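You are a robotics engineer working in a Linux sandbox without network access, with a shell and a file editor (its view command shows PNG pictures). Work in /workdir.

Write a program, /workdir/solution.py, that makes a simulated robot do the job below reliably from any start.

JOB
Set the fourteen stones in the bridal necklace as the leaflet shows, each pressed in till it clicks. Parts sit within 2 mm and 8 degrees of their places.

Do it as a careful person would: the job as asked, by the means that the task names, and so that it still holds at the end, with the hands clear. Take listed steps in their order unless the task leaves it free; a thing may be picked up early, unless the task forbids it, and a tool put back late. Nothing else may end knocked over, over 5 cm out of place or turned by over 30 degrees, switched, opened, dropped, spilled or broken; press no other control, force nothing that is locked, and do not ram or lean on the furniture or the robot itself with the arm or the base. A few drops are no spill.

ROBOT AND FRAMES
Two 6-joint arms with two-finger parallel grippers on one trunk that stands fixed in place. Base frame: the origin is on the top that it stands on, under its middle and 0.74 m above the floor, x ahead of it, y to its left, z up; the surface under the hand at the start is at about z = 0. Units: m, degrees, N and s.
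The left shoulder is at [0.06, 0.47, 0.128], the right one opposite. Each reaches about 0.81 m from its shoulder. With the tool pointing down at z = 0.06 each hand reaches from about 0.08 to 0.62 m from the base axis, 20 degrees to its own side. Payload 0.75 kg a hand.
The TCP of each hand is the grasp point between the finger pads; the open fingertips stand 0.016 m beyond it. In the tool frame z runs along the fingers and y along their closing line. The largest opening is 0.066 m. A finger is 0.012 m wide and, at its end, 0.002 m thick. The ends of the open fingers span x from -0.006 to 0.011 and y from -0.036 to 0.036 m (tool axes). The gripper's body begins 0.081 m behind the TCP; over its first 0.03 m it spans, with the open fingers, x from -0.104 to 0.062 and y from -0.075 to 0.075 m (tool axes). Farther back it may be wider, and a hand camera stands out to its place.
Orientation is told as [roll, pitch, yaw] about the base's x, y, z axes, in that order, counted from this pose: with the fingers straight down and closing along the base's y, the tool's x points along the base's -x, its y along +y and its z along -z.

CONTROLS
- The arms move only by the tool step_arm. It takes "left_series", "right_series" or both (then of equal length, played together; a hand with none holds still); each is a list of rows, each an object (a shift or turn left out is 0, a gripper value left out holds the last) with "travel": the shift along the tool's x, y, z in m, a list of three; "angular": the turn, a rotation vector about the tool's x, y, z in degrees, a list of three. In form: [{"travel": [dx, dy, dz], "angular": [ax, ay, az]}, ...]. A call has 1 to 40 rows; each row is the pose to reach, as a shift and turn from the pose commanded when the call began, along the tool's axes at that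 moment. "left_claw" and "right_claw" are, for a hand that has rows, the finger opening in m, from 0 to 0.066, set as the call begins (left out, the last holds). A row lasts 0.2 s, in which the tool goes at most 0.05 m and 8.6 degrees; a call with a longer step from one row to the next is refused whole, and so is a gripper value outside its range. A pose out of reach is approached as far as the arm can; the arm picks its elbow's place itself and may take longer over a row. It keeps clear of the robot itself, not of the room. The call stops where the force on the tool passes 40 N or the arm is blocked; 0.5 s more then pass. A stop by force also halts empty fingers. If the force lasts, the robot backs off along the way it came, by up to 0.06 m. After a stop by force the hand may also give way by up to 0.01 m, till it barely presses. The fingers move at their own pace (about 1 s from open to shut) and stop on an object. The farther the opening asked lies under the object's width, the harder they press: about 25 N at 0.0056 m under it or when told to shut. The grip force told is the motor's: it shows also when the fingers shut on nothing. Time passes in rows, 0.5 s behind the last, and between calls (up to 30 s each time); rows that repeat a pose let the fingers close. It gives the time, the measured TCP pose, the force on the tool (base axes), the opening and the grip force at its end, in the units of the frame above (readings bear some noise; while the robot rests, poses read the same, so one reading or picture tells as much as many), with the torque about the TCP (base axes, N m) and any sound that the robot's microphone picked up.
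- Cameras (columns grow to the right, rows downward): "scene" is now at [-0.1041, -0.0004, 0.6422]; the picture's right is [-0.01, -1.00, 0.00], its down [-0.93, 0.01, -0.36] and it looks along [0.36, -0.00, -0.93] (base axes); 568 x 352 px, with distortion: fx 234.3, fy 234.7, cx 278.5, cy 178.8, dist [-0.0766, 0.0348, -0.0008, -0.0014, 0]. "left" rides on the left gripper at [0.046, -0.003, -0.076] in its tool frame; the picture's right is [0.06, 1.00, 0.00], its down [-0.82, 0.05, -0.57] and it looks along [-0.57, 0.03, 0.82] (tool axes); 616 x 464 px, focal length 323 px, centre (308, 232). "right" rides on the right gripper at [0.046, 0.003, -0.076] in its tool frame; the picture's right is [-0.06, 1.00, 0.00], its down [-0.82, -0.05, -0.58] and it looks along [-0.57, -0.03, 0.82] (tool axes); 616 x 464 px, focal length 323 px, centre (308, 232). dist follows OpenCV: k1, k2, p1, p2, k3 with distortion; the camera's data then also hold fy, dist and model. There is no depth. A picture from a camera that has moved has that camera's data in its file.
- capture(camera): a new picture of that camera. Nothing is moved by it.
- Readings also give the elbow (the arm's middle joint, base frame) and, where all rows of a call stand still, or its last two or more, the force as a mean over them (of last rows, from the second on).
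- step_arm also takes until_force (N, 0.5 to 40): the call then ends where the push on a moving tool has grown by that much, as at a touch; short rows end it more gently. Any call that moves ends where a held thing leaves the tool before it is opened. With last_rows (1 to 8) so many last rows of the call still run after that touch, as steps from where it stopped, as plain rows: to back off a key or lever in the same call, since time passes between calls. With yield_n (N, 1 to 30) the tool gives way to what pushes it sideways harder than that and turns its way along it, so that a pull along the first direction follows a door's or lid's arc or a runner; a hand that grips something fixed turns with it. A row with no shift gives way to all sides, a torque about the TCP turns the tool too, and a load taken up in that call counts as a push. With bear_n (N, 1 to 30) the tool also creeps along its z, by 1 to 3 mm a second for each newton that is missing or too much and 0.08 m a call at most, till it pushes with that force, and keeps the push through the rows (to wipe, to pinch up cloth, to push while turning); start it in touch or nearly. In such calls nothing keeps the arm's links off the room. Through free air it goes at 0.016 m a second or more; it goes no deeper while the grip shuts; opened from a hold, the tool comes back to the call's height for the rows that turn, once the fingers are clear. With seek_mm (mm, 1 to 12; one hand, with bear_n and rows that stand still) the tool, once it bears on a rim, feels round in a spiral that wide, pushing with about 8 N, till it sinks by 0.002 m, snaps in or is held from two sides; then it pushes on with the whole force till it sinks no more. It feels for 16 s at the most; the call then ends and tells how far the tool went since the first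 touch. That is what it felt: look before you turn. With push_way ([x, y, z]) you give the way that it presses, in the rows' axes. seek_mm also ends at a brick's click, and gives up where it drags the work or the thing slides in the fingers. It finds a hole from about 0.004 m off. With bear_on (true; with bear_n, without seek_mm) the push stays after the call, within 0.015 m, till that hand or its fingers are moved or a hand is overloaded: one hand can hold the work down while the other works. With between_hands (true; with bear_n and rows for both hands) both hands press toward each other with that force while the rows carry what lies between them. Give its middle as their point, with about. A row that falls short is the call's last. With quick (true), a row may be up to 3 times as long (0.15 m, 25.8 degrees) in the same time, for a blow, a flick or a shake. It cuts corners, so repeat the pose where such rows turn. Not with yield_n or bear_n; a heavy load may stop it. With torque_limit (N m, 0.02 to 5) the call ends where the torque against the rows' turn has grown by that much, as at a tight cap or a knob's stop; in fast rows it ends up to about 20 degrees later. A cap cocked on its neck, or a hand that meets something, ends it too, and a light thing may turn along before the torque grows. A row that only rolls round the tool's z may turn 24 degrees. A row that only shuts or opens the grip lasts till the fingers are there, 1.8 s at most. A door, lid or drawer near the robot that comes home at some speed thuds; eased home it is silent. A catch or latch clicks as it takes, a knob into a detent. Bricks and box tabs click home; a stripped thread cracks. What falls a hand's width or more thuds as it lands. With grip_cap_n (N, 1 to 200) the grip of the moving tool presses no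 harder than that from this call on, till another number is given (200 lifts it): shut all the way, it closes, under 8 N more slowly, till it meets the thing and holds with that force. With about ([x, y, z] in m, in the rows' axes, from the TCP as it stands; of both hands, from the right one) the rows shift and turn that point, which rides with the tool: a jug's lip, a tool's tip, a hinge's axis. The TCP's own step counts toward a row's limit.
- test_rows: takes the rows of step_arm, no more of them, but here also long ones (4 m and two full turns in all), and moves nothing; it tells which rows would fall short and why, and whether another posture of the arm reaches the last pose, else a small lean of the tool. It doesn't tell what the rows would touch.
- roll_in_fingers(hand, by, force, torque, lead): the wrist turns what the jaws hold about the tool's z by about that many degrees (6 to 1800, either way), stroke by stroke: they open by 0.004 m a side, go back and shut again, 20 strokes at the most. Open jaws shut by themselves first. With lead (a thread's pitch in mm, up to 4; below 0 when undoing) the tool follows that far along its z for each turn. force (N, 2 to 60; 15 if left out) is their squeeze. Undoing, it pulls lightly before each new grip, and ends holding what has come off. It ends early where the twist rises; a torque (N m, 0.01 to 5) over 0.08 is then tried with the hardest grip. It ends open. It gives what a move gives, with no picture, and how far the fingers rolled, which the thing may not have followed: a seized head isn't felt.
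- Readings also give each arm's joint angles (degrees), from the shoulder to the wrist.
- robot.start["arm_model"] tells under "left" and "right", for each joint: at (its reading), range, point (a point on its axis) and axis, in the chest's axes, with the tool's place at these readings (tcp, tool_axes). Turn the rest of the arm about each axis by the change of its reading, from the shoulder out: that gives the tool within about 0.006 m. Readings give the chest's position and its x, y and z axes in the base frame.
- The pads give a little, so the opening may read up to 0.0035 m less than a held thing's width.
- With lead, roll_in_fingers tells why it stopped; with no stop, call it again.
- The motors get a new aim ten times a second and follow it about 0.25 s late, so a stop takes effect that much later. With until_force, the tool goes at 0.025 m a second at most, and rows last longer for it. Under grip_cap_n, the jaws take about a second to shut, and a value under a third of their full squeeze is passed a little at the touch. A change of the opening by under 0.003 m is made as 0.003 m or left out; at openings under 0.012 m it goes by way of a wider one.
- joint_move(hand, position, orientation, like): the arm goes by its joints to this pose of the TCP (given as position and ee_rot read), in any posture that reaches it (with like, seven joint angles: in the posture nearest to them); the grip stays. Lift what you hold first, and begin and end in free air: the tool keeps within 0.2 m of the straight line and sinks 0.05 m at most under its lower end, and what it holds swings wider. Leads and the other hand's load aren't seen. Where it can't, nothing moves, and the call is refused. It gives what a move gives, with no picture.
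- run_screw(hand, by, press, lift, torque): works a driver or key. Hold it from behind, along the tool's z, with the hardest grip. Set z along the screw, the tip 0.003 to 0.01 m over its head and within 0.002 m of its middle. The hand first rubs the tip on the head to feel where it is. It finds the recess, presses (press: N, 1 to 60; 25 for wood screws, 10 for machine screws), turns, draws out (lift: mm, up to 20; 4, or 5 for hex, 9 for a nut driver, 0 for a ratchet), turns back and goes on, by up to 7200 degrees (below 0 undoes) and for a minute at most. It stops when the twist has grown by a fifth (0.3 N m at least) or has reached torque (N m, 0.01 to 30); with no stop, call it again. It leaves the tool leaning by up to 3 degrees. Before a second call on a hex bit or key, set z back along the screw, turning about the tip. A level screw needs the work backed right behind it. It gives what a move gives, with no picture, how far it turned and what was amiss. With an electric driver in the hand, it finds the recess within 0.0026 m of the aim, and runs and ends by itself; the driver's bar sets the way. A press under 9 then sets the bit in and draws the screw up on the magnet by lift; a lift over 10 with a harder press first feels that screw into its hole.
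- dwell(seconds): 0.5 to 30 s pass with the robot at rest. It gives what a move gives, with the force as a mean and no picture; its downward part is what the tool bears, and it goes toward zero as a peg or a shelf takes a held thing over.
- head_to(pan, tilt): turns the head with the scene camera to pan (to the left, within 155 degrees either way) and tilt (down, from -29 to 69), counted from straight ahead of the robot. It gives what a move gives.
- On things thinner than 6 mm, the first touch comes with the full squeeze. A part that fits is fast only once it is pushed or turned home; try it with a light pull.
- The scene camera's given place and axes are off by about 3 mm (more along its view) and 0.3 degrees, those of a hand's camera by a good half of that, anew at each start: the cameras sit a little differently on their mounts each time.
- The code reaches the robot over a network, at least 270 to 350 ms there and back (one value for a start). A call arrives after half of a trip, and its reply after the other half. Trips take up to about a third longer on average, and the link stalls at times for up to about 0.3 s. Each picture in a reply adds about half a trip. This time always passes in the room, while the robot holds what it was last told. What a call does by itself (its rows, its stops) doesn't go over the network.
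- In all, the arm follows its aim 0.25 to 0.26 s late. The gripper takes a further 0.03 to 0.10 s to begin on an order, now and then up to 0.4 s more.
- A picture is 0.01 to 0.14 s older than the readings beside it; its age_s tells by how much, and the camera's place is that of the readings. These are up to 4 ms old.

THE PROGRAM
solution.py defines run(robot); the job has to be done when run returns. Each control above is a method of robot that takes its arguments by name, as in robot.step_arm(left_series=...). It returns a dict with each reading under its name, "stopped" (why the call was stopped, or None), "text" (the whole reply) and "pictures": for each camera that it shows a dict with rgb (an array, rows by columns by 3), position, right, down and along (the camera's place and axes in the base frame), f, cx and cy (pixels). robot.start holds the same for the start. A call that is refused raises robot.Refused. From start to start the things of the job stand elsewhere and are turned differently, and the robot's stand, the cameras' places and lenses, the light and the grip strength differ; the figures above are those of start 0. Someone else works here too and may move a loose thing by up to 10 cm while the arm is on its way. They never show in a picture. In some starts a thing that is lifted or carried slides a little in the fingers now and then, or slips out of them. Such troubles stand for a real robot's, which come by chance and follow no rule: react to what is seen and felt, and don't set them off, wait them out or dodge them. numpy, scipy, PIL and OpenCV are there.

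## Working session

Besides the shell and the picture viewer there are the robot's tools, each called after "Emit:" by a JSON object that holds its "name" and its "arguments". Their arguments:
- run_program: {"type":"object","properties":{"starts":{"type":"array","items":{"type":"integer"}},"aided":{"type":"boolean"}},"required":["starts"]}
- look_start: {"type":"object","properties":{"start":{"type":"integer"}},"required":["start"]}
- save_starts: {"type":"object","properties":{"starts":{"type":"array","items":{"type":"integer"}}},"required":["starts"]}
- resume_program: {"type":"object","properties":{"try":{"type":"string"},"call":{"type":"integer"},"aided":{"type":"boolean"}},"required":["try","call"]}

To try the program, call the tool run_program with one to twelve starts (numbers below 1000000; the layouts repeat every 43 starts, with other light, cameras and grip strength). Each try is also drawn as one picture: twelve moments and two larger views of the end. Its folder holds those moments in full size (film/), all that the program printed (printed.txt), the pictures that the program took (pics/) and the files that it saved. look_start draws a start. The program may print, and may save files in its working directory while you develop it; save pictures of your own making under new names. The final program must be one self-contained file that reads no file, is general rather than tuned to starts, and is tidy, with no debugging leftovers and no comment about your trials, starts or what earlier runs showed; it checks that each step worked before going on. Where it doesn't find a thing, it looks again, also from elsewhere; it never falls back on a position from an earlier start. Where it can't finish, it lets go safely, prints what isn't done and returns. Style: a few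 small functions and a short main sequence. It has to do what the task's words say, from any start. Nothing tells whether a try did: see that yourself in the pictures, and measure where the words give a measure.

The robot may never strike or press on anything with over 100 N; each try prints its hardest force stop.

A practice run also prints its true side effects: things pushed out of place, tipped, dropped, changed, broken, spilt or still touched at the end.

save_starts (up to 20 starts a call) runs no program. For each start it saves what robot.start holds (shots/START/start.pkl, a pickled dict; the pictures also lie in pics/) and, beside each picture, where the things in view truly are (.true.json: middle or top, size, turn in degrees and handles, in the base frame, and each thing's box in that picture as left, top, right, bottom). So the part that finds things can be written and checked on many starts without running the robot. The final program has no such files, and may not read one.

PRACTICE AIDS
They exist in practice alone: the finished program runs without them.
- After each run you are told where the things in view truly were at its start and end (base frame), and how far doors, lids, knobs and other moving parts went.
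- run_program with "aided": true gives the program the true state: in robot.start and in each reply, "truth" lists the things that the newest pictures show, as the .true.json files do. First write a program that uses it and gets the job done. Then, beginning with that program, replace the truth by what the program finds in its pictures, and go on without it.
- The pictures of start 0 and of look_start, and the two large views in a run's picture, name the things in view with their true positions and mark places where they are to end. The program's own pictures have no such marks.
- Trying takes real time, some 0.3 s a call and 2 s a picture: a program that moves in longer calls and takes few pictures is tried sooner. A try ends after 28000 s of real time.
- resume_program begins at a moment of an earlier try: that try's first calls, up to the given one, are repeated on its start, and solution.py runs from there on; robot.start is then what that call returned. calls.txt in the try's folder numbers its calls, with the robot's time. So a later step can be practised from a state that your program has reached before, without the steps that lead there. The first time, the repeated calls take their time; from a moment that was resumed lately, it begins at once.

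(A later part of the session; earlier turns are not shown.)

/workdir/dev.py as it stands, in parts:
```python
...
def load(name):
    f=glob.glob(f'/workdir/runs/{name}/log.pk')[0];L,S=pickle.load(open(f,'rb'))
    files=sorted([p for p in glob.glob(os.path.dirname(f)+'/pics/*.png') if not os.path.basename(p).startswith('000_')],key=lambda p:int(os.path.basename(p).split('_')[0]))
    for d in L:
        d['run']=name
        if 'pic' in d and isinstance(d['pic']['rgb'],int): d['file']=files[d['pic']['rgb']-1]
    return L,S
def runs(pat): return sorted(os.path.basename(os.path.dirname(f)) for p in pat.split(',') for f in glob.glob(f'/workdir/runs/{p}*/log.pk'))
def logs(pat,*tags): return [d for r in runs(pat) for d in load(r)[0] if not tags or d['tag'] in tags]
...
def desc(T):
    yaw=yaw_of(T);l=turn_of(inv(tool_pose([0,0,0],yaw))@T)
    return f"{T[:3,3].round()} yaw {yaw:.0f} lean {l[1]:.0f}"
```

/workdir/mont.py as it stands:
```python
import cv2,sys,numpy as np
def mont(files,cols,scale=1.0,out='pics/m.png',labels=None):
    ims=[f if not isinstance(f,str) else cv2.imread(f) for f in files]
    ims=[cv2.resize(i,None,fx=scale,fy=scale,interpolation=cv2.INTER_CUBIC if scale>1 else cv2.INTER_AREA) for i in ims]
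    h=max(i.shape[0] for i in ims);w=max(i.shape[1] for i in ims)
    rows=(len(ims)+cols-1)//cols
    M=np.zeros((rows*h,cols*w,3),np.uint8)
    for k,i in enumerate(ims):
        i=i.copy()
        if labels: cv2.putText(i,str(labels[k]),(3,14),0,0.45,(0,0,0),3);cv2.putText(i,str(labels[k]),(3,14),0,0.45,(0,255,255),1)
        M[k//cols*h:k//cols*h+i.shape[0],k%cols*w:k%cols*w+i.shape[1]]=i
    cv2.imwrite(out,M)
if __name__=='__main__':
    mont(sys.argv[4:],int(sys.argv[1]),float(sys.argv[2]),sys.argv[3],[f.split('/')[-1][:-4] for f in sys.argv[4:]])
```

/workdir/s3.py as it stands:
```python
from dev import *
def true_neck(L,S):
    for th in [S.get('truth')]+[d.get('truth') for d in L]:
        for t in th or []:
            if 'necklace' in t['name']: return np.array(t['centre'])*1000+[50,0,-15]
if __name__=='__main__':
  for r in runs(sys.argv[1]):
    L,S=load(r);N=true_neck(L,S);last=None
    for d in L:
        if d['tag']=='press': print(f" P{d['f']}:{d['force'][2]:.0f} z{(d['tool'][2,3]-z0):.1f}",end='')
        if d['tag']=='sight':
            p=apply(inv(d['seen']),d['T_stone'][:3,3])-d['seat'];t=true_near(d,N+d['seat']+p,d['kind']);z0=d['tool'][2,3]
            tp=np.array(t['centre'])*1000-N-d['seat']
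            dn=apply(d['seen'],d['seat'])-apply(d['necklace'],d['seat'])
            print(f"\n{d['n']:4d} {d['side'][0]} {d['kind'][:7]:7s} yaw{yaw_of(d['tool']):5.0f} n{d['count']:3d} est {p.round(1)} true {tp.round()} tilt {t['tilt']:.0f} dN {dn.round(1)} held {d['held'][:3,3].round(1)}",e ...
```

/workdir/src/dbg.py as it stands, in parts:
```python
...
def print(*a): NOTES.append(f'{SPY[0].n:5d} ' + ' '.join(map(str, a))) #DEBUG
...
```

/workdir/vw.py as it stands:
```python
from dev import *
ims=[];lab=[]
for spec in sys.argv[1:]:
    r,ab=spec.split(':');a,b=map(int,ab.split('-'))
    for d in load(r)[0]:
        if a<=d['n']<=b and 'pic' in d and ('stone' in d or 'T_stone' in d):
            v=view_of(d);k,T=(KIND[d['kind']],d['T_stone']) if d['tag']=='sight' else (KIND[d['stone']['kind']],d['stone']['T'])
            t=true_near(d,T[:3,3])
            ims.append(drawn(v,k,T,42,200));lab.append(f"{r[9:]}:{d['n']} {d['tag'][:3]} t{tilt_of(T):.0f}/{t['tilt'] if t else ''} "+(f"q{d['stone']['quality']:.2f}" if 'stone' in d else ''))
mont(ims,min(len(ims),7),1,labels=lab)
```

View /workdir/pics/m.png

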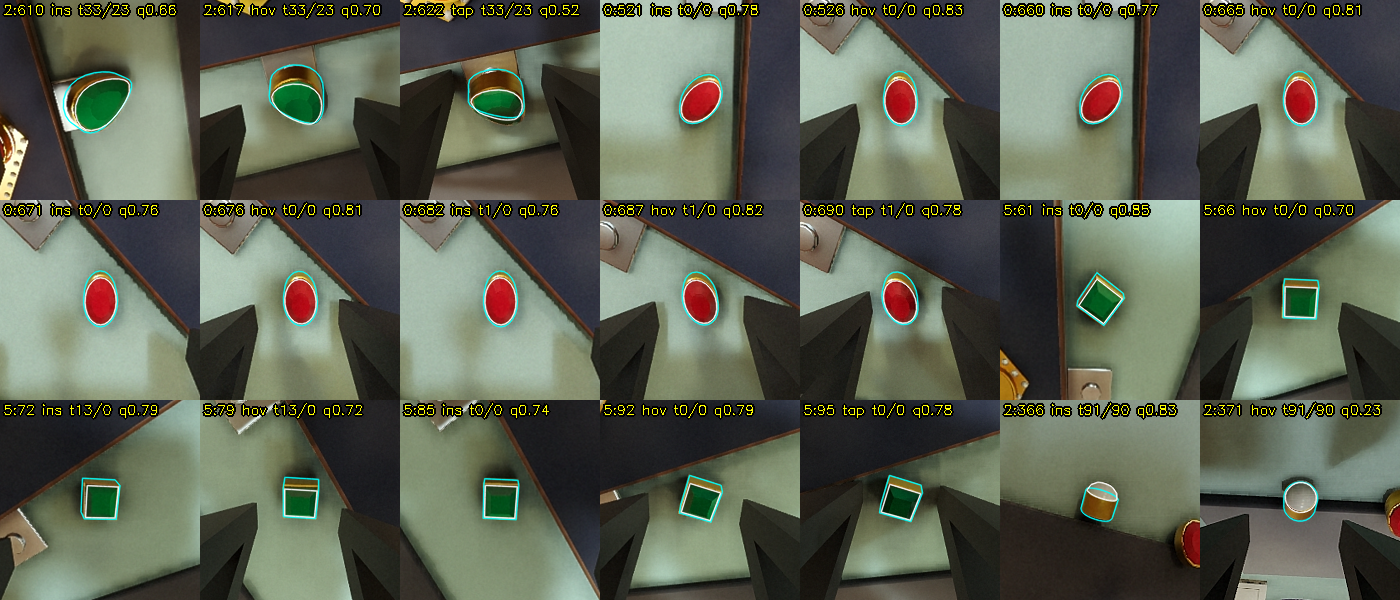

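```bash
cd /workdir && python tr.py 021_start2 362 450 | grep -v ' step ' | cut -c1-220 | sed 's/lag \[[^]]*\]//'; python tr.py 021_start2 196 208 | grep -v ' step ' | sed 's/lag \[[^]]*\]//'; python vw.py 021_start2:196-207 021_start2:371-448; python - <<'E'
from dev import *
D=logs('021','shut','sight');lag=np.array([d['lag'] for d in D if d['run']!='021_start32'])
print(np.percentile(lag,[0,1,10,50,90,99,100],axis=0))
E
```

```text
366 inspect [244. 164.  75.] yaw 29 lean 0  pearl [239. 162.   7.] t91 q0.83 c63 lv0 | pearl [240. 162.   7.] t90
371 hover   [212. 153.  41.] yaw 16 lean -45  pearl [240. 163.   7.] t91 q0.23 c80 lv0 | pearl [240. 162.   7.] t90
391 search  [ 267. -285.  249.] yaw 1 lean 1 
406 search  [269. 188. 249.] yaw -0 lean 1 
409 inspect [243. 162.  84.] yaw -0 lean 0  pearl [239. 162.   7.] t89 q0.85 c66 lv0 | pearl [240. 162.   7.] t90
414 hover   [212. 154.  41.] yaw 15 lean -45  pearl [241. 163.   7.] t89 q0.24 c91 lv0 | pearl [240. 162.   7.] t90
432 search  [223. 175. 248.] yaw -0 lean 1 
435 inspect [239. 160.  82.] yaw -0 lean 0  pearl [238. 162.   7.] t89 q0.83 c68 lv0 | pearl [240. 162.   7.] t90
442 hover   [213. 155.  38.] yaw -164 lean 38  pearl [238. 162.   7.] t89 q0.72 c53 lv0 | pearl [240. 162.   7.] t90
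446 tap     [229. 158.  14.] yaw -164 lean 39  pearl [238. 162.   6.] t89 q0.70 c39 lv-1 | pearl [240. 162.   7.] t90
448 shut    [231. 160.  16.] yaw -164 lean 38 
202 inspect [ 209. -219.   78.] yaw 0 lean 1  pearl [ 208. -213.    6.] t0 q0.76 c137 lv0 | pearl [ 208. -213.    6.] t0
[[-0.49 -0.72 -0.57 -1.5  -0.7  -1.09]
 [-0.41 -0.29 -0.41 -0.97 -0.6  -0.87]
 [-0.32 -0.06  0.09 -0.26 -0.41 -0.56]
 [-0.18  0.31  0.46  0.2  -0.17 -0.26]
 [-0.02  0.77  0.85  0.76  0.07  0.03]
 [ 0.35  1.27  1.3   1.11  0.25  0.6 ]
 [ 0.6   1.36  1.7   2.1   0.43  1.05]]
```

View /workdir/pics/m.png

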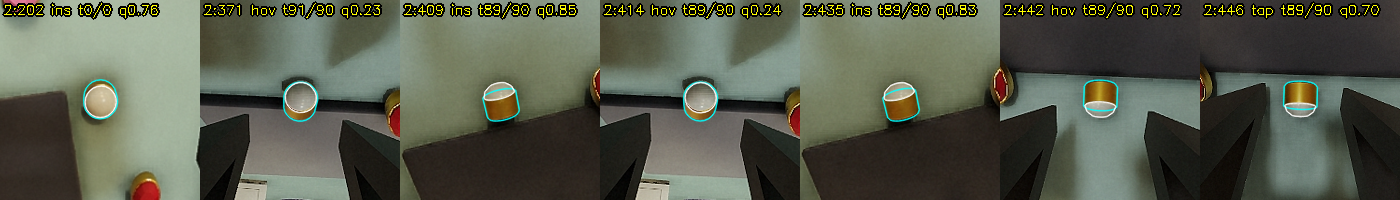

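```bash
cd /workdir && python - <<'E'
from dev import *
L,S=load('021_start32')
print({k:S[k] for k in S if 'position' in k or 'rot' in k or 'joint' in k})
for d in L:
    if 'lag' in d and d['side']=='left' and d['n']<200 and d['tag']!='search': print(d['n'],d['tag'],desc(d['tool']),d['q'].round(),'lag',d['lag'].round(1),'cmd-q',(d['command']-d['q']).round(1))
for r in runs('021'):
    S=load(r)[1];print(r,S['left_position'],S['left_ee_rot'],S['right_position'],S['right_ee_rot'])
E
```

```text
{'left_position': [0.2836, 0.0521, 0.2631], 'left_ee_rot': [1.1, 0.7, -0.5], 'left_joint angles': [61.8, 28.5, 0.0, 42.1, 0.1, 110.7, 61.4], 'right_position': [0.2799, -0.2163, 0.2997], 'right_ee_rot': [-0.8, 0.8, 0.2], 'right_joint angles': [49.1, -2.3, 0.0, 79.0, 0.1, 104.4, 48.8], 'chest position': [-0.0, -0.0, 0.128]}
10 cal [307. -10. 120.] yaw -0 lean 20 [ 57.  55.  24.  18. 111.  62.] lag [0. 0. 0. 0. 0. 0.] cmd-q [ 0.2 -1.3  2.6  0.1 -1.3 -0.1]
13 cal [305. -10.  61.] yaw -0 lean 1 [62. 42. 57.  2. 81. 63.] lag [0. 0. 0. 0. 0. 0.] cmd-q [ 0.2 -1.5  1.  -0.3 -0.7  0.3]
16 cal [304.  -8.  68.] yaw -69 lean 1 [62. 42. 57.  2. 82. -7.] lag [0. 0. 0. 0. 0. 0.] cmd-q [ 0.1 -1.2 -0.1 -0.  -0.2 -0.6]
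19 cal [311. -10.  80.] yaw -150 lean 0 [ 62.  42.  55.   2.  83. -87.] lag [0. 0. 0. 0. 0. 0.] cmd-q [-0.3  0.  -0.1 -0.  -0.3 -0.5]
24 cal [314. -11.  80.] yaw 49 lean -0 [ 62.  42.  55.   2.  83. 112.] lag [0. 0. 0. 0. 0. 0.] cmd-q [-0.2 -0.2  0.2  0.1 -0.1  0.3]
27 cal [302. -11.  83.] yaw -70 lean -24 [ 62.  24.  88.   7.  43. -10.] lag [0. 0. 0. 0. 0. 0.] cmd-q [-0.2 -1.   0.3  0.  -0.4 -0.5]
30 cal [303. -11. 172.] yaw -1 lean 10 [ 60.  53.  16.  11. 115.  63.] lag [0. 0. 0. 0. 0. 0.] cmd-q [-0.2 -1.9  4.  -0.  -2.3  0. ]
103 inspect [240.  47.  94.] yaw 1 lean -0 [67. 22. 85.  2. 71. 68.] lag [0. 0. 0. 0. 0. 0.] cmd-q [ 0.2  0.6 -0.9  0.2  0.6 -0.3]
108 hover [238.  48.  53.] yaw 32 lean 0 [ 67.  24.  90.   2.  64. 100.] lag [-0.2  0.4  0.2 -0.1  0.2 -0.7] cmd-q [-0.2  0.4  0.2 -0.1  0.3 -0.8]
112 tap [241.  49.  29.] yaw 31 lean -0 [66. 27. 91.  2. 61. 98.] lag [-0.1  0.2  0.5 -0.1  0.  -0.6] cmd-q [-0.2  1.2  0.8  0.1 -0.7 -0.7]
114 shut [239.  51.  34.] yaw 31 lean -0 [67. 26. 91.  2. 62. 98.] lag [-0.2  0.3  0.3 -0.1  0.1 -0.8] cmd-q [-0.2  0.3  0.3  0.1  0.2 -0.8]
120 sight [303. -28.  57.] yaw 0 lean 0 [64. 45. 52.  2. 82. 64.] lag [-0.   0.2  0.4 -0.1  0.1 -0.5] cmd-q [ 0.   0.2  0.4 -0.1  0.1 -0.5]
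124 sight [303. -27.  37.] yaw 0 lean -0 [64. 45. 56.  2. 77. 64.] lag [-0.   0.2  0.4 -0.1  0.1 -0.6] cmd-q [-0.   0.5  1.1 -0.2 -0.3 -0.6]
127 sight [305. -24.  40.] yaw 0 lean -0 [63. 45. 56.  2. 77. 64.] lag [ 0.   0.2  0.4 -0.1  0.1 -0.6] cmd-q [ 0.1  0.5  1.  -0.3 -0.4 -0.6]
129 sight [304. -28.  37.] yaw -0 lean -0 [64. 46. 54.  2. 79. 64.] lag [ 0.   0.   0.7 -0.1 -0.1 -0.6] cmd-q [-0.   0.2  0.7  0.  -0.  -0.7]
130 press [304. -28.  36.] yaw -0 lean -0 [64. 46. 54.  2. 78. 64.] lag [ 0.   0.   0.7 -0.1 -0.1 -0.6] cmd-q [ 0.   1.4  1.4 -0.1  0.1 -0.6]
155 inspect [359. 358.  91.] yaw 0 lean 0 [ 20.  -2. 120.   3.  61.  20.] lag [ 0.   0.   0.7 -0.1 -0.1 -0.6] cmd-q [-0.3  0.7  1.9 -1.  -1.8 -0.2]
160 hover [363. 358.  47.] yaw 32 lean 0 [ 19.   3. 123.   3.  52.  51.] lag [-0.2  0.6  1.9 -1.1 -0.7  0.3] cmd-q [-0.3  0.7  2.1 -1.2 -1.4  0.4]
164 tap [358. 364.  17.] yaw 33 lean 0 [ 19.   6. 126.   2.  47.  53.] lag [-0.3  0.7  1.8 -1.1 -0.7 -0. ] cmd-q [-0.4  1.2  2.1 -1.2 -1.7 -0.2]
167 shut [357. 366.  19.] yaw 33 lean 0 [ 19.   6. 126.   2.  47.  52.] lag [-0.3  1.   1.8 -1.4 -1.1  0.2] cmd-q [-0.2  1.   1.7 -1.3 -1.   0.2]
177 down [237.  49.  31.] yaw 30 lean -0 [67. 27. 91.  2. 61. 97.] lag [ 0.3  0.2  2.5  0.7 -1.3 -0.3] cmd-q [ 0.3  0.2  2.5  0.7 -1.3 -0.3]
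182 inspect [236.  50.  80.] yaw 30 lean -0 [67. 24. 85.  2. 72. 97.] lag [ 0.3  0.2  2.5  0.7 -1.3 -0.3] cmd-q [ 0.4 -1.3  2.3  0.9 -1.6 -0.4]
187 hover [238.  50.  50.] yaw 30 lean -0 [67. 25. 90.  2. 64. 97.] lag [ 0.2  0.2  2.7  0.9 -1.4 -0.4] cmd-q [ 0.2  0.2  2.7  0.9 -1.5 -0.4]
190 tap [240.  51.  29.] yaw 30 lean 0 [66. 27. 91.  2. 61. 96.] lag [ 0.4  0.2  2.6  0.9 -1.4 -0.3] cmd-q [ 0.5  0.5  3.   0.8 -2.1 -0.2]
192 shut [238.  51.  33.] yaw 29 lean -0 [67. 26. 91.  2. 62. 97.] lag [ 0.3  0.1  2.7  0.9 -1.5 -0.3] cmd-q [ 0.3  0.1  2.6  1.  -1.6 -0.3]
198 sight [329.  26.  58.] yaw -0 lean 0 [58. 37. 68.  2. 74. 59.] lag [ 0.2 -0.2  3.   0.6 -1.7 -0.2] cmd-q [ 0.2 -0.3  3.4  0.6 -1.8 -0.1]
021_start0 [0.287, 0.0081, 0.2133] [1.3, 0.7, -0.5] [0.3228, -0.3729, 0.3331] [-0.3, 0.9, -0.1]
021_start1 [0.335, 0.1082, 0.215] [1.0, 0.8, -0.5] [0.3279, -0.1265, 0.2153] [-1.0, 0.8, 0.4]
021_start14 [0.3472, 0.061, 0.2143] [1.0, 0.8, -0.4] [0.3996, -0.3945, 0.2518] [-0.2, 1.1, 0.0]
021_start2 [0.2873, 0.02, 0.2565] [1.2, 0.6, -0.4] [0.3178, -0.2721, 0.2899] [-0.8, 1.0, 0.2]
021_start21 [0.2865, 0.021, 0.2141] [1.2, 0.7, -0.6] [0.2728, -0.2256, 0.3274] [-0.8, 0.8, 0.2]
021_start32 [0.2836, 0.0521, 0.2631] [1.1, 0.7, -0.5] [0.2799, -0.2163, 0.2997] [-0.8, 0.8, 0.2]
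021_start37 [0.3949, 0.4699, 0.267] [0.0, 1.3, -0.2] [0.3139, -0.2759, 0.2748] [-0.7, 0.9, 0.2]
021_start5 [0.3293, 0.1254, 0.2148] [1.1, 0.9, -0.3] [0.3093, -0.1705, 0.2889] [-0.9, 0.7, 0.2]
```

```bash
cd /workdir && cat build.sh && wc -l src/*.py && cat src/a_geo.py src/b_arm.py
```

```text
#!/bin/bash
cd /workdir/src
cat a_geo.py b_arm.py c_room.py d_neck.py e_stone.py f_hand.py dbg.py g_job.py > ../solution.py
[ "$1" = quiet ] && sed -i 's/LOG, VERBOSE = \[\], True/LOG, VERBOSE = [], False/' ../solution.py
python -c "import ast;ast.parse(open('/workdir/solution.py').read())" && wc -l ../solution.py
  151 src/a_geo.py
  234 src/b_arm.py
   78 src/c_room.py
  117 src/d_neck.py
   35 src/dbg.py
  162 src/e_stone.py
  208 src/f_hand.py
  183 src/g_job.py
   35 src/x_collect.py
 1203 total
"""Sets the fourteen stones in the bridal necklace.

Lengths are in millimetres. Poses are 4 x 4 matrices in the robot's base frame.
"""
import itertools
import re

import cv2
import numpy as np
from numpy.linalg import inv, norm
from scipy.optimize import least_squares
from scipy.spatial.transform import Rotation
from scipy.special import softmax


class Setback(Exception):
    """A step did not work out."""


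# ---------------------------------------------------------------- geometry

DOWN = np.diag([-1., 1., -1.])


def pose(p=(0, 0, 0), R=np.eye(3)):
    T = np.eye(4)
    T[:3, :3], T[:3, 3] = R, p
    return T


def rot(degrees):
    return Rotation.from_rotvec(degrees, degrees=True).as_matrix()


def turn_of(R):
    return Rotation.from_matrix(R[:3, :3]).as_rotvec(degrees=True)


def apply(T, X):
    return np.asarray(X) @ T[:3, :3].T + T[:3, 3]


def unit(v):
    return v / (norm(v, axis=-1, keepdims=True) + 1e-9)


def polar(r, degrees):
    """Points round the necklace's ring; 0 degrees is towards the pendant."""
    a = np.radians(degrees)
    return np.stack([-r * np.cos(a), r * np.sin(a)], -1)


def tool_pose(p, yaw=0, lean=0):
    """Fingers down, turned by yaw and leaning about their closing line."""
    return pose(p, rot([0, 0, yaw]) @ rot([0, lean, 0]) @ DOWN)


def raised(T, dz):
    return pose([0, 0, dz]) @ T


def backed(tool, distance):
    return tool @ pose([0, 0, -distance])


def above(tool):
    """Where the way down to a working pose begins."""
    return raised(backed(tool, 25), 25)


def yaw_of(T):
    return np.degrees(np.arctan2(-T[0, 1], T[1, 1]))


def tilt_of(T):
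    return np.degrees(np.arccos(np.clip(T[2, 2], -1, 1)))


def wrapped(degrees):
    return (degrees + 180) % 360 - 180


def box(xs, ys, zs):
    return np.array(list(itertools.product(xs, ys, zs)), float)


def camera_pose(picture):
    axes = np.array([picture['right'], picture['down'], picture['along']]).T
    return pose(np.array(picture['position']) * 1000, Rotation.from_matrix(axes).as_matrix())


class View:
    """A picture without distortion, and the pose of the camera that took it."""

    def __init__(self, picture, T=None):
        self.f, self.centre = picture['f'], np.array([picture['cx'], picture['cy']], float)
        self.T = camera_pose(picture) if T is None else T
        self.rgb = np.float32(picture['rgb'])
        self.seen = np.ones(self.rgb.shape[:2], np.uint8)
        if 'dist' in picture:
            K = np.array([[self.f, 0, picture['cx']], [0, self.f, picture['cy']], [0, 0, 1]])
            self.rgb = cv2.undistort(self.rgb, K, np.array(picture['dist'], float))

    def project(self, X, T=None):
        T = self.T if T is None else T
        c = (np.asarray(X) - T[:3, 3]) @ T[:3, :3]
        return c[..., :2] / np.maximum(c[..., 2:], 1) * self.f + self.centre

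    def on_level(self, uv, z):
        """Where the rays through these pixels meet the height z."""
        d = (np.asarray(uv) - self.centre) / self.f
        d = np.concatenate([d, np.ones(d.shape[:-1] + (1,))], -1) @ self.T[:3, :3].T
        return self.T[:3, 3] + d * (z - self.T[2, 3]) / np.minimum(d[..., 2:], -1e-3)


def sample(image, uv, outside=0.):
    uv = np.float32(uv)
    return cv2.remap(image, uv[..., 0], uv[..., 1], cv2.INTER_LINEAR, borderValue=(outside,) * 4)


def running_sums(image):
    """Sums along the rows, for hull_sums."""
    image = np.float32(image)
    image[[0, -1]] = image[:, [0, -1]] = 0
    return np.cumsum(image, 1) - image / 2


def hull_sums(running, uv, n=160):
    """Sums of an image over the convex hull of each set of pixels (Green's theorem)."""
    corners = np.take_along_axis(uv, (uv @ polar(1, np.arange(365, 0, -10)).T).argmax(1)[..., None], 1)
    lengths = np.cumsum(norm(np.diff(corners, axis=1, prepend=corners[:, :1]), axis=2) + 1e-6, 1)
    index = 2 * np.arange(len(uv))[:, None]
    u, v = (np.interp(np.linspace(1e-6, 1, 2 * n + 1) + index, (lengths / lengths[:, -1:] + index).ravel(), c.ravel())
            for c in (corners[..., 0], corners[..., 1]))
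    values = cv2.remap(running, np.float32(u[:, 1::2]), np.float32(v[:, 1::2]), cv2.INTER_LINEAR, borderMode=cv2.BORDER_REPLICATE)
    return np.einsum('hnc,hn->hc', values.reshape(len(uv), n, -1), np.diff(v[:, ::2]))


def search(score, x, spread, rounds=14, size=100):
    """The numbers near x with the highest score, and that score (cross-entropy method)."""
    random, x, cov = np.random.default_rng(0), np.array(x, float), np.diag(np.square(spread))
    for _ in range(rounds):
        tries = random.multivariate_normal(x, cov, size)
        steps = tries[np.argsort(-score(tries))[:size // 7]] - x
        x, cov = x + steps.mean(0), .2 * cov + .8 * steps.T @ steps / len(steps)
    return x, score(x[None])[0]


def placed(points, shifts, turns):
    """Copies of the points for each shift and rotation matrix."""
    return points @ turns.transpose(0, 2, 1) + shifts[:, None]


# ---------------------------------------------------------------- arms

JOINTS = [0, 1, 3, 4, 5, 6]
STIFFNESS = np.array([43, 265, 227, 10.35, 37.1, 10.4]) * 17.45  # N mm a degree
SWING = np.array([1.2, -1.5, 0, 1.5, 0, 1.5])  # takes up each joint's friction from one side
REACH = 558  # from the base, with the fingers down
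# Points of the gripper, in the tool frame.
PINCH = np.array([2.5, 0, 13.5])
TIPS = box([-4, 9], [0], [17])
FINGER = np.array([[9, -1, 16], [-4, -1, 16], [-22, -1, -70], [10, 70, -70], [20, 50, -30], [14, 14, -15]])
GRIPPER = np.r_[box([-26, 0, 31], [-42, -20, 0, 20, 42], [-44]),
                box([-25, 25], [-77, -50, -25, 0, 25, 50, 77], [-78, -102]),
                box([60], [-15, 0, 15], [-75, -100]),
                box([-113, -90, -65], [-30, 0, 30], [-104, -145]),
                box([-33, 33], [-33, 33], [-130, -170, -215])]


def tip_height(tool):
    return apply(tool, TIPS)[:, 2].min()


class Arm:
    """One arm, moved by joint angles. Its readings are off by `offset`, and it rests `lag` short of its command."""

    def __init__(self, robot, side, room):
        model, chest = robot.start['arm_model'][side], np.array(robot.start['chest position'])
        self.robot, self.side, self.room = robot, side, room
        self.zero, self.limits = np.array(model['at'])[JOINTS], np.array(model['range'])[JOINTS]
        self.points, self.axes = (np.array(model['point'])[JOINTS] + chest) * 1000, unit(np.array(model['axis'])[JOINTS])
        self.home = pose((model['tcp'] + chest) * 1000, Rotation.from_matrix(np.array(model['tool_axes']).T).as_matrix())
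        self.base, self.sign = self.points[0, :2], np.sign(self.points[0, 1])
        self.offset, self.lag, self.clicked, self.whites = np.zeros(6), np.zeros(6), False, []
        self.necklace = self.stone = self.held = None
        self.read(robot.start)
        self.command = self.q.copy()
        self.mount = inv(self.tool()) @ camera_pose(robot.start['pictures'][side])

    def kinematics(self, q):
        """The tool's pose, and its shift (mm) and turn (degrees) for a degree of each joint."""
        T, points, axes = np.eye(4), [], []
        for p, a, R in zip(self.points, self.axes, rot(self.axes * (q - self.zero)[:, None])):
            points.append(apply(T, p))
            axes.append(T[:3, :3] @ a)
            T = T @ pose(p - R @ p, R)
        T = T @ self.home
        return T, np.r_[np.radians(np.cross(axes, T[:3, 3] - points)).T, np.array(axes).T]

    def tool(self, q=None):
        return self.kinematics((self.q if q is None else q) + self.offset)[0]

    def distance(self, point):
        return norm(point[:2] - self.base)

    def joints_for(self, goal, start=None, damping=0):
        """Joint readings that put the tool at goal, or None."""
        if start is None:
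            bearing = np.degrees(np.arctan2(*(goal[:2, 3] - self.base)[::-1]))
            start = np.array([-self.sign * bearing, 20, 70, 0, 85, wrapped(self.sign * (yaw_of(goal) - bearing))])
        q = start.copy()
        for _ in range(25):
            T, J = self.kinematics(q + self.offset)
            miss = np.r_[goal[:3, 3] - T[:3, 3], turn_of(goal @ inv(T))]
            step = np.linalg.solve(J.T @ J + (damping + 1e-3) * np.eye(6), J.T @ miss + damping * (start - q))
            q += step / max(1, abs(step).max() / 20)
            if abs(step).max() < 1e-3:
                inside = (q > self.limits[:, 0] + 4).all() and (q < self.limits[:, 1] - 4).all() and q[2] > 20
                return q if damping or inside and abs(miss).max() < .1 else None

    def clearance(self, q):
        """The least gap between the room and the gripper or the elbow."""
        turn, back = np.radians(q[0]), np.radians(-q[1])
        elbow = self.base[1] + self.sign * ((300 * np.sin(back) + 25) * np.sin(turn) + 60 * abs(np.cos(turn)))
        return min(self.room.clearance(self.tool(q)), elbow - self.room.side_wall + 10)

    def can_reach(self, goal):
        q = self.joints_for(goal) if self.room.clearance(goal) > 6 else None
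        return q is not None and self.clearance(q) > 6

    def read(self, reply):
        get = lambda name: np.array(reply[f'{self.side}_{name}'])
        read = pose(get('position') * 1000, Rotation.from_euler('xyz', get('ee_rot'), degrees=True).as_matrix() @ DOWN)
        self.q = self.joints_for(read, get('joint angles')[JOINTS] - self.offset, damping=3) + self.offset
        self.opening = get('opening') * 1000
        for sound in re.findall('snap|pop', str(reply.get('heard'))):
            self.clicked = sound == 'snap'
            if sound == 'pop':
                self.room.pops.append(apply(self.tool(), PINCH))

    def series(self, path):
        """The rows of one call for as much of the path as it can take."""
        back = inv(self.kinematics(self.command)[0])
        steps = itertools.takewhile(lambda D: norm(turn_of(D)) < 150, (back @ self.kinematics(q)[0] for q in path[:40]))
        return {self.side + '_series': [dict(travel=list(D[:3, 3] / 1000), angular=list(turn_of(D))) for D in steps]}

    def allows(self, path):
        """Whether the robot's own body is out of the way."""
        return 'every row is in reach' in self.robot.test_rows(**self.series(path))['text']

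    def play(self, corners, opening=None, tested=False):
        """Commands these joint angles in turn; tells whether the robot allowed it."""
        path, claw = [], {} if opening is None else {self.side + '_claw': opening / 1000}
        for a, b in zip([self.command] + corners, corners):
            A, B = self.kinematics(a)[0], self.kinematics(b)[0]
            rows = int(max(norm(A[:3, 3] - B[:3, 3]) / 35, norm(turn_of(A @ inv(B))) / 7.5, abs(a - b).max() / 8)) + 1
            path += list(np.linspace(a, b, rows + 1)[1:])
        while path:
            if tested and not self.allows(path):
                return False
            series = self.series(path)
            rows = len(series[self.side + '_series'])
            reply = self.robot.step_arm(**series, **claw)
            self.read(reply)
            self.command, path = path[rows - 1], path[rows:]
            if reply['stopped'] or 'out of reach' in reply['text']:
                self.command = self.q + self.lag * ('now the measured one' not in reply['text'])
                raise Setback(f'the {self.side} arm was stopped')
        return True

    def leg(self, a, b, curved):
        """Joint angles from a to b that keep the TCP on a straight line, or on a curve at the line's height."""
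        A, B = self.tool(a), self.tool(b)
        path = []
        for s in np.linspace(0, 1, int(max(norm(A[:3, 3] - B[:3, 3]) / 33, abs(a - b).max() / 7)) + 2)[1:]:
            q = a + (b - a) * s
            T = self.tool(q)
            T[2 * curved:3, 3] = (A + (B - A) * s)[2 * curved:3, 3]
            exact = self.joints_for(T, q)
            path.append(q if exact is None else exact)
        return path

    def withdraw(self):
        """Lifts the fingers clear of the table and the stones."""
        if tip_height(self.tool()) < 36:
            path = [self.joints_for(T, self.q, damping=.01) for T in (backed(self.tool(), 25), above(self.tool()))]
            self.play([q + self.lag for q in path])
        if abs(self.command - self.lag - self.q).max() > 3:
            self.command = self.q + self.lag

    def travel(self, goal, opening=None):
        """Goes to a pose in free air, by a detour if need be; tells whether there was a way."""
        if not self.can_reach(goal):
            return False
        self.withdraw()
        end = self.joints_for(goal)
        hub = self.joints_for(tool_pose([250, 220 * self.sign, max(goal[2, 3], 90)]))
        for curved, detour in itertools.product(range(2), range(4)):
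            start = self.command - self.lag
            corners = ([], [np.r_[start[:5], end[5]]], [np.r_[end[:5], start[5]]],
                       [np.r_[hub[:5], start[5]], np.r_[hub[:5], end[5]]])[detour]
            path = sum((self.leg(a, b, curved) for a, b in zip([start] + corners, corners + [end])), [])
            clear = min(map(self.clearance, path)) > min(3, self.clearance(start) - 4)
            if clear and self.play([q + self.lag for q in path], opening, tested=True):
                return True
        return False

    def approach(self, goal, opening=None):
        """Goes to just above a working pose; tells whether the arm can go on from there."""
        if not (self.can_reach(goal) and self.can_reach(raised(goal, -5)) and self.travel(above(goal), opening)):
            return False
        low = self.joints_for(raised(goal, -5)) + self.lag
        return self.allows([self.command + SWING, low + SWING, low])

    def land(self, goal, rise=20, contact=False):
        """Comes down on a pose, always in the same way, so that the lag repeats and can be learned."""
        high, low = self.joints_for(backed(goal, rise), self.q), self.joints_for(goal, self.q)
        if high is None or low is None:
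            raise Setback(f'the {self.side} arm cannot reach down')
        path = [high + SWING, high + SWING, high, high, *np.linspace(high, low, 5)[1:]]
        if self.tool()[2, 3] < self.tool(high)[2, 3] - 5:
            path.insert(0, self.q + high - low + SWING * [0, 1, 0, 0, 0, 0])
        self.play([q + self.lag for q in path])
        T, J = self.kinematics(self.q + self.offset)
        sideways = np.linalg.solve(J, np.r_[goal[:2, 3] - T[:2, 3], 0, 0, 0, turn_of(goal @ inv(T))[2]])
        self.lag = np.clip(self.lag + (.6 * sideways if contact else (low - self.q) * [.9, .9, .9, .9, .5, .9]), -3, 3)

    def pushing(self):
        """The change of the command that makes the tool push down with one newton."""
        return -np.degrees(self.kinematics(self.q + self.offset)[1][2]) / STIFFNESS

    def touch(self, goal, rise=20):
        """Lands just over a pose and goes on down till something bears the tool."""
        self.land(raised(goal, 2), rise, contact=True)
        J = self.kinematics(self.q + self.offset)[1]
        step = np.clip(-5 * J[2] @ self.pushing(), 2.5, 6)
        while self.tool()[2, 3] > goal[2, 3] - 14:
            height = self.tool()[2, 3]
            self.play([self.command + np.linalg.solve(J, [0, 0, -step, 0, 0, 0])])
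            if height - self.tool()[2, 3] < step * .45:
                return
        raise Setback('no ground was felt')

    def press(self, forces):
        """Pushes straight down with these forces in turn till a click is heard, and eases off."""
        for force in forces:
            if not self.clicked:
                self.push(force)
                log('press', self, f=force) #DEBUG
        self.push(0)

    def push(self, force):
        self.play([*np.linspace(self.command, self.q + self.lag + self.pushing() * force, 4)[[1, 2, 3, 3]]])

    def grip(self, opening):
        self.play([self.command], opening)

    def let_go(self):
        """Opens wide before rising: the hand drifts sideways as it starts up, and must not rub on the stone."""
        self.stone = None
        self.grip(self.opening + 17)
        self.withdraw()

    def look(self):
        view = View(self.robot.capture(camera=self.side)['pictures'][self.side], self.tool() @ self.mount)
        for side in (-1, 1):
            outline = view.project((FINGER + [0, self.opening / 2, 0]) * [1, side, 1], self.mount)
            cv2.fillConvexPoly(view.seen, cv2.convexHull(np.int32(outline)), 0)
        if self.tool()[2, 3] > 180 or not self.whites:
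            self.whites.append(table_colour(view))
        view.white = np.median(self.whites, 0)
        return view

    def look_at(self, target, ahead, yaw, lean=0):
        """A view with the target at a point ahead of the tool, from near this yaw and lean; None if there is no way."""
        options = box(range(-180, 180, 15), [lean, 0, 15, -15, 30, -30], [0])
        for turn, leaning, _ in sorted(options, key=lambda o: abs(o[0]) + 2 * abs(o[1] - lean)):
            if self.travel(tool_pose(target, yaw + turn, leaning) @ pose(-np.array(ahead)), 66):
                return self.look()

    def park(self):
        """Goes out of the other arm's way; tells whether it got there."""
        goals = [tool_pose([x, y * self.sign, z]) for x, y, z in ((310, 410, 200), (370, 400, 240), (270, 380, 150))]
        return any(norm((self.tool() - goal)[:3, 3]) < 30 or self.travel(goal, 66) for goal in goals)
```

```bash
cd /workdir && cat src/c_room.py src/d_neck.py
```

```text
# ---------------------------------------------------------------- the room

LEAFLET = np.array([[0, -210, 0], [0, 210, 0], [135, 210, 265], [135, -210, 265]])  # from the middle of its foot
MAP = box(np.arange(0, 500, 2), np.arange(-300, 300, 2), [15])


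def table_colour(view):
    """The colour of the mint table top in this picture."""
    pixels = view.rgb[view.seen > 0]
    mint = pixels[(pixels[:, 1] > pixels[:, 0] * 1.02) & (pixels[:, 2] > pixels[:, 1] * .75) & (pixels[:, 1] > 90)]
    return np.median(mint[mint[:, 1] >= np.median(mint[:, 1])], 0)


def fit_outline(view, likeness, outline, x, spread):
    """Slides and turns a flat model on the table till it covers the likeliest pixels."""
    running = running_sums(cv2.GaussianBlur(likeness, (0, 0), 1.5))
    score = lambda x: hull_sums(running, view.project(placed(outline, x * [1, 1, 0], rot(x * [0, 0, 1]))), 400)[:, 0]
    x, best = search(score, x, spread, 20, 200)
    return pose(x * [1, 1, 0], rot(x * [0, 0, 1])), best


class Room:
    """Where the necklace lies, how high the ground is, and what the grippers must keep away from."""

    def __init__(self):
        self.leaflet, self.necklace, self.bases, self.side_wall = None, None, [], -np.inf
        self.pops = []  # where the fingers were when a stone was heard to come loose

    def see(self, view):
        """Reads the scene camera's picture; tells whether necklace and leaflet were in it."""
        red, green, blue = np.moveaxis(cv2.GaussianBlur(view.rgb, (0, 0), .6) / table_colour(view) + .01, 2, 0)
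        white = (green > .7) & (red > green * 1.08) & (abs(blue / green - 1) < .08)
        gold = (red > green * 1.2) & (green > blue * 1.5) & (green > .3)
        from_above = sample(np.float32(gold), view.project(MAP).reshape(250, 300, 2)) > .5
        _, labels, sizes, _ = cv2.connectedComponentsWithStats(np.uint8(from_above))
        if len(sizes) < 2:
            return False
        x, y, _ = MAP[labels.ravel() == 1 + sizes[1:, 4].argmax()].mean(0)
        plate = np.c_[PLATE[1:-1], np.full(9, 15)]
        necklace, golden = fit_outline(view, gold - .4, plate, [x + 65, y, 0], [10, 10, 5])
        leaflet, whiter = fit_outline(view, white - (green > .5) * ~gold * .5, LEAFLET, [x + 200, y, 0], [40, 60, 8])
        if golden > 200 and whiter > 500:
            self.necklace, self.leaflet, self.side_wall = necklace, leaflet, necklace[1, 3] - 600
        return self.necklace is not None

    def level(self, X, margin=0):
        """The height of the pad or the necklace at these points, else 0, and whether the necklace is there."""
        x, y, _ = np.moveaxis(apply(inv(self.necklace), X), -1, 0)
        on_pad = (x > PAD[0, 0] - margin) & (x < PAD[2, 0] + margin) & (abs(y) < PAD[1, 1] + margin)
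        r = np.hypot(x, y)
        on_gold = (r > 45 - margin) & (r < np.where(x < 5 + margin, 127, 62) + margin) | (np.hypot(x + 138, y) < 22 + margin)
        return on_pad * 12. + on_gold * 3, on_gold

    def may_hold_stones(self, view, X):
        """Which pixels of a view, whose rays meet the table at X, show the part of it that stones can be on."""
        x, y, _ = np.moveaxis(X - self.necklace[:3, 3], -1, 0)
        eye = apply(inv(self.leaflet), view.T[:3, 3])
        rays, normal = apply(inv(self.leaflet), X) - eye, np.array([265, 0, -135])
        share = -((eye + [6, 0, 0]) @ normal) / (rays @ normal + 1e-6)
        hit = eye + rays * share[..., None]
        hidden = (share > 0) & (share < 1) & (abs(hit[..., 1]) < 215) & (hit[..., 2] < 280)
        return (X[..., 0] > -90) & (x < 228) & (y < 505) & (y > -580) & ~hidden

    def clearance(self, tool):
        """The least gap between the gripper and the robot, the table, the leaflet and what stands round the work."""
        X, tip = apply(tool, GRIPPER), apply(tool, PINCH)
        x, y, z = X.T
        gaps = [z - 12, np.hypot(x + .4 * np.maximum(z - 70, 0), y) - 50]
        for base in self.bases:
            gaps += [norm(X[:, :2] - base, axis=1) - np.interp(z, [125, 160, 190], [105, 85, 55]), [norm(tip[:2] - base) - 108]]
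        if self.necklace is not None:
            x, y, _ = (X - self.necklace[:3, 3]).T
            a, b, _ = apply(inv(self.leaflet), X).T
            gaps += [z - 12 - self.level(X)[0], y + 590, np.maximum(505 - y, z - 45), np.maximum(240 - x, z - 180),
                     np.max([.48 * z - a - 20, abs(b) - 225, z - 280], 0)]
        return np.concatenate(gaps).min()


# ---------------------------------------------------------------- the necklace

PLATE = polar(np.array([58, 85.6, 122, 122, 122, 122, 122, 122, 122, 85.6, 58]),
              [-87.8, -87.8, -66, -44, -22, 0, 22, 44, 66, 87.8, 87.8])
PAD = np.array([[-165, -126.5], [-165, 126.5], [68.3, 126.5], [68.3, -126.5], [-165, -126.5]])
PAD_TOP = 12
PINS = [(-48.7, 0), (30.7, 37.1), (30.7, -37.1), (-142.9, 16.3), (-142.9, -16.3)]
RIM = PLATE[1:-1] - 2 * unit(PLATE[1:-1])
BEADS = np.linspace(RIM[:-1], RIM[1:], 8)[1:].reshape(-1, 2)
GOLD_ON_NAVY, DOT_ON_GOLD, PAD_ON_TABLE, BEAD_ON_GOLD = range(4)


def necklace_edges(eye):
    """Edge points as seen from eye (necklace frame): x, y, z, the way to the darker side, kind."""
    edges = []

    def add(xy, z, way, kind):
        edges.append(np.c_[xy, z + 0 * xy[:, 0], way, kind + 0 * xy[:, 0]])

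    for corners, z, side, kind in ((PLATE, 15.2, 1, GOLD_ON_NAVY), (PAD, PAD_TOP, -1, PAD_ON_TABLE)):
        a, b = corners[:-1, None], corners[1:, None]
        xy = (a + (b - a) * np.linspace(.1, .9, 16)[:, None]).reshape(-1, 2)
        out = np.repeat(unit(b - a)[:, 0, ::-1] * [-1, 1], 16, 0)
        far = ((eye[:2] - xy) * out).sum(1) < 0
        add(xy[far], z, side * out[far], kind)
    for side, angles in ((-1, np.linspace(-160, 160, 60)), (1, np.r_[95:160:12j, -95:-160:12j])):
        out = np.c_[polar(1, angles), 0 * angles]
        ring = out * 54.45 + [0, 0, 16.8]
        rim = unit(np.cross(np.cross(out, [0, 0, 1]), ring - eye))
        ring += 2.3 * side * rim * np.sign((rim * out).sum(1))[:, None]
        add(ring[:, :2], ring[:, 2], side * out[:, :2], GOLD_ON_NAVY)
    out = polar(1, np.arange(0, 360, 45))
    for dot in polar(90, np.arange(-65, 66, 13)):
        add(dot + 2.6 * out, 15.05, -out, DOT_ON_GOLD)
    for pin in PINS:
        add(pin + 2.15 * out, 17.5, out, GOLD_ON_NAVY)
    for way in out[1::2]:
        add(BEADS + 1.55 * way, 15.7, way + 0 * BEADS, BEAD_ON_GOLD)
    return np.concatenate(edges)


def match_edges(view, image, T, reach):
    """Looks across each model edge for the real one: model points, pixels found, normals."""
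    edges = necklace_edges(T[:3, 3])
    X, way, kind = edges[:, :3], np.c_[edges[:, 3:5], 0 * edges[:, 0]], np.int32(edges[:, 5:])
    uv = view.project(X, T)
    normal = unit((view.project(X + np.cross(way, [0, 0, .1]), T) - uv)[:, ::-1] * [1, -1])
    normal *= np.sign(((view.project(X + way / 10, T) - uv) * normal).sum(1))[:, None]
    steps = np.arange(-reach - 4, reach + 4.1, .5)
    strip = sample(image, uv[:, None] + normal[:, None] * steps[:, None], np.nan)
    at = lambda k: np.moveaxis(strip[:, 8 + k:len(steps) - 8 + k], 2, 0)
    fall = np.nan_to_num(at(-1) - at(1))
    fall = np.where(kind == BEAD_ON_GOLD, fall[2], np.tensordot([.3, .59, .11], fall, 1))
    gold = (at(-4)[0] > 80) & (at(-4)[0] >= at(-4)[2] - 8) | (at(-4)[0] > 2 * at(-4)[2] + 25)
    navy = (at(7).max(0) < 140) & (at(7)[2] > .75 * at(7)[1]) & (at(7)[2] > .6 * at(7)[0])
    red = (at(4)[0] > at(4)[1] + 10) & (at(4)[2] > .5 * at(4)[1])
    table = at(-8)[1] > np.maximum(at(-8)[0] + 5, 90)
    bead = (at(-3)[2] > .5 * at(-3)[0]) & (at(-3)[0] > at(-3)[2] - 5) & (at(5)[2] < .5 * at(5)[0]) & (reach < 5)
    fits = np.choose(kind, [gold & navy, gold & red, table & navy, bead])[:, 1:-1]
    before, peak, after = fall[:, :-2], fall[:, 1:-1], fall[:, 2:]
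    score = peak * (fits & (peak >= before) & (peak >= after) & (peak > 6)) * (1 - .3 * abs(steps[9:-9]) / reach)
    offset = steps[9:-9] + .25 * (before - after) / np.minimum(before - 2 * peak + after, -1e-6)
    found = uv + normal * np.take_along_axis(offset, score.argmax(1)[:, None], 1)
    return X[score.any(1)], found[score.any(1)], normal[score.any(1)]


def track_necklace(view, guess, reaches, spread):
    """The necklace's pose as this view shows it, and how many edge points agree."""
    image = cv2.GaussianBlur(view.rgb, (0, 0), .6)
    image[view.seen == 0] = np.nan
    pivot, x, prior = pose([0, 0, 100]), np.zeros(6), np.repeat(spread, 3) ** -2.
    camera = lambda x: inv(guess) @ view.T @ pivot @ pose(x[:3], rot(x[3:])) @ inv(pivot)
    for reach in reaches:
        X, found, normal = match_edges(view, image, camera(x), reach)
        misses = lambda x: ((view.project(X, camera(x)) - found) * normal).sum(1)
        miss, step = misses(x), np.zeros(6)
        J = np.array([(misses(x + e) - miss) * 1e3 for e in np.eye(6) / 1e3]).T
        for _ in range(8):
            weighted = J.T / (max(.5, reach / 4) ** 2 + (miss + J @ step) ** 2) / 2
            step = -np.linalg.solve(weighted @ J + np.diag(prior), weighted @ miss + prior * x)
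        x = x + step
    return view.T @ inv(camera(x)), (abs(misses(x)) < 1).sum()


def fit_arm(arm, rough, mount, views):
    """Sets the joint offsets, the camera's seat and the necklace's pose that explain the views best."""
    necklace = lambda x: rough @ pose([*x[9:11], 0], rot([0, 0, x[11]]))

    def misses(x):
        seat, far = pose(x[6:9]) @ mount, pose([0, 0, 120])
        E = [inv(necklace(x) @ T @ far) @ arm.kinematics(q + x[:6])[0] @ seat @ far for q, T in views]
        return np.r_[np.ravel([(e[:3, 3] / .4, turn_of(e) / .15) for e in E]), x / np.repeat([2, 1.5, 3, 1], [6, 3, 2, 1])]

    x = least_squares(misses, np.zeros(12), loss='soft_l1').x
    arm.offset, arm.mount, arm.necklace = x[:6], pose(x[6:9]) @ mount, necklace(x)
    arm.x, arm.res = x, abs(misses(x)).max() #DEBUG


def calibrate(arm):
    """Looks at the necklace from several sides and fits the arm to that; tells whether it was seen."""
    views, mount, rough = [], arm.mount, arm.necklace
    arm.look()
    for ahead, z, yaw, lean in ((-70, 120, 0, 20), (-70, 70, 0, 0), (-70, 80, -70, 0), (-60, 80, -150, 0),
                                (-60, 80, 50, 0), (-70, 90, -70, -25), (-70, 170, 0, 10)):
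        goal = rough @ tool_pose([ahead, 0, z], yaw * arm.sign, lean)
        goal[1, 3] = arm.sign * max(arm.sign * goal[1, 3], -10)
        if arm.travel(goal, 66):
            view = arm.look()
            seen, count = track_necklace(view, arm.necklace, [30, 25, 20, 15] * (not views) + [10, 8, 6, 4, 3, 2], [10, 4.])
            log('cal', arm, view=view, seen=seen, count=count) #DEBUG
            if count > 80:
                views.append((arm.q, inv(seen) @ view.T))
                fit_arm(arm, rough, mount, views)
    print('cal', arm.side, len(views), arm.x.round(1), arm.res.round(1)) if VERBOSE or arm.res > 3 else 0 #DEBUG
    return len(views) >= 3
```

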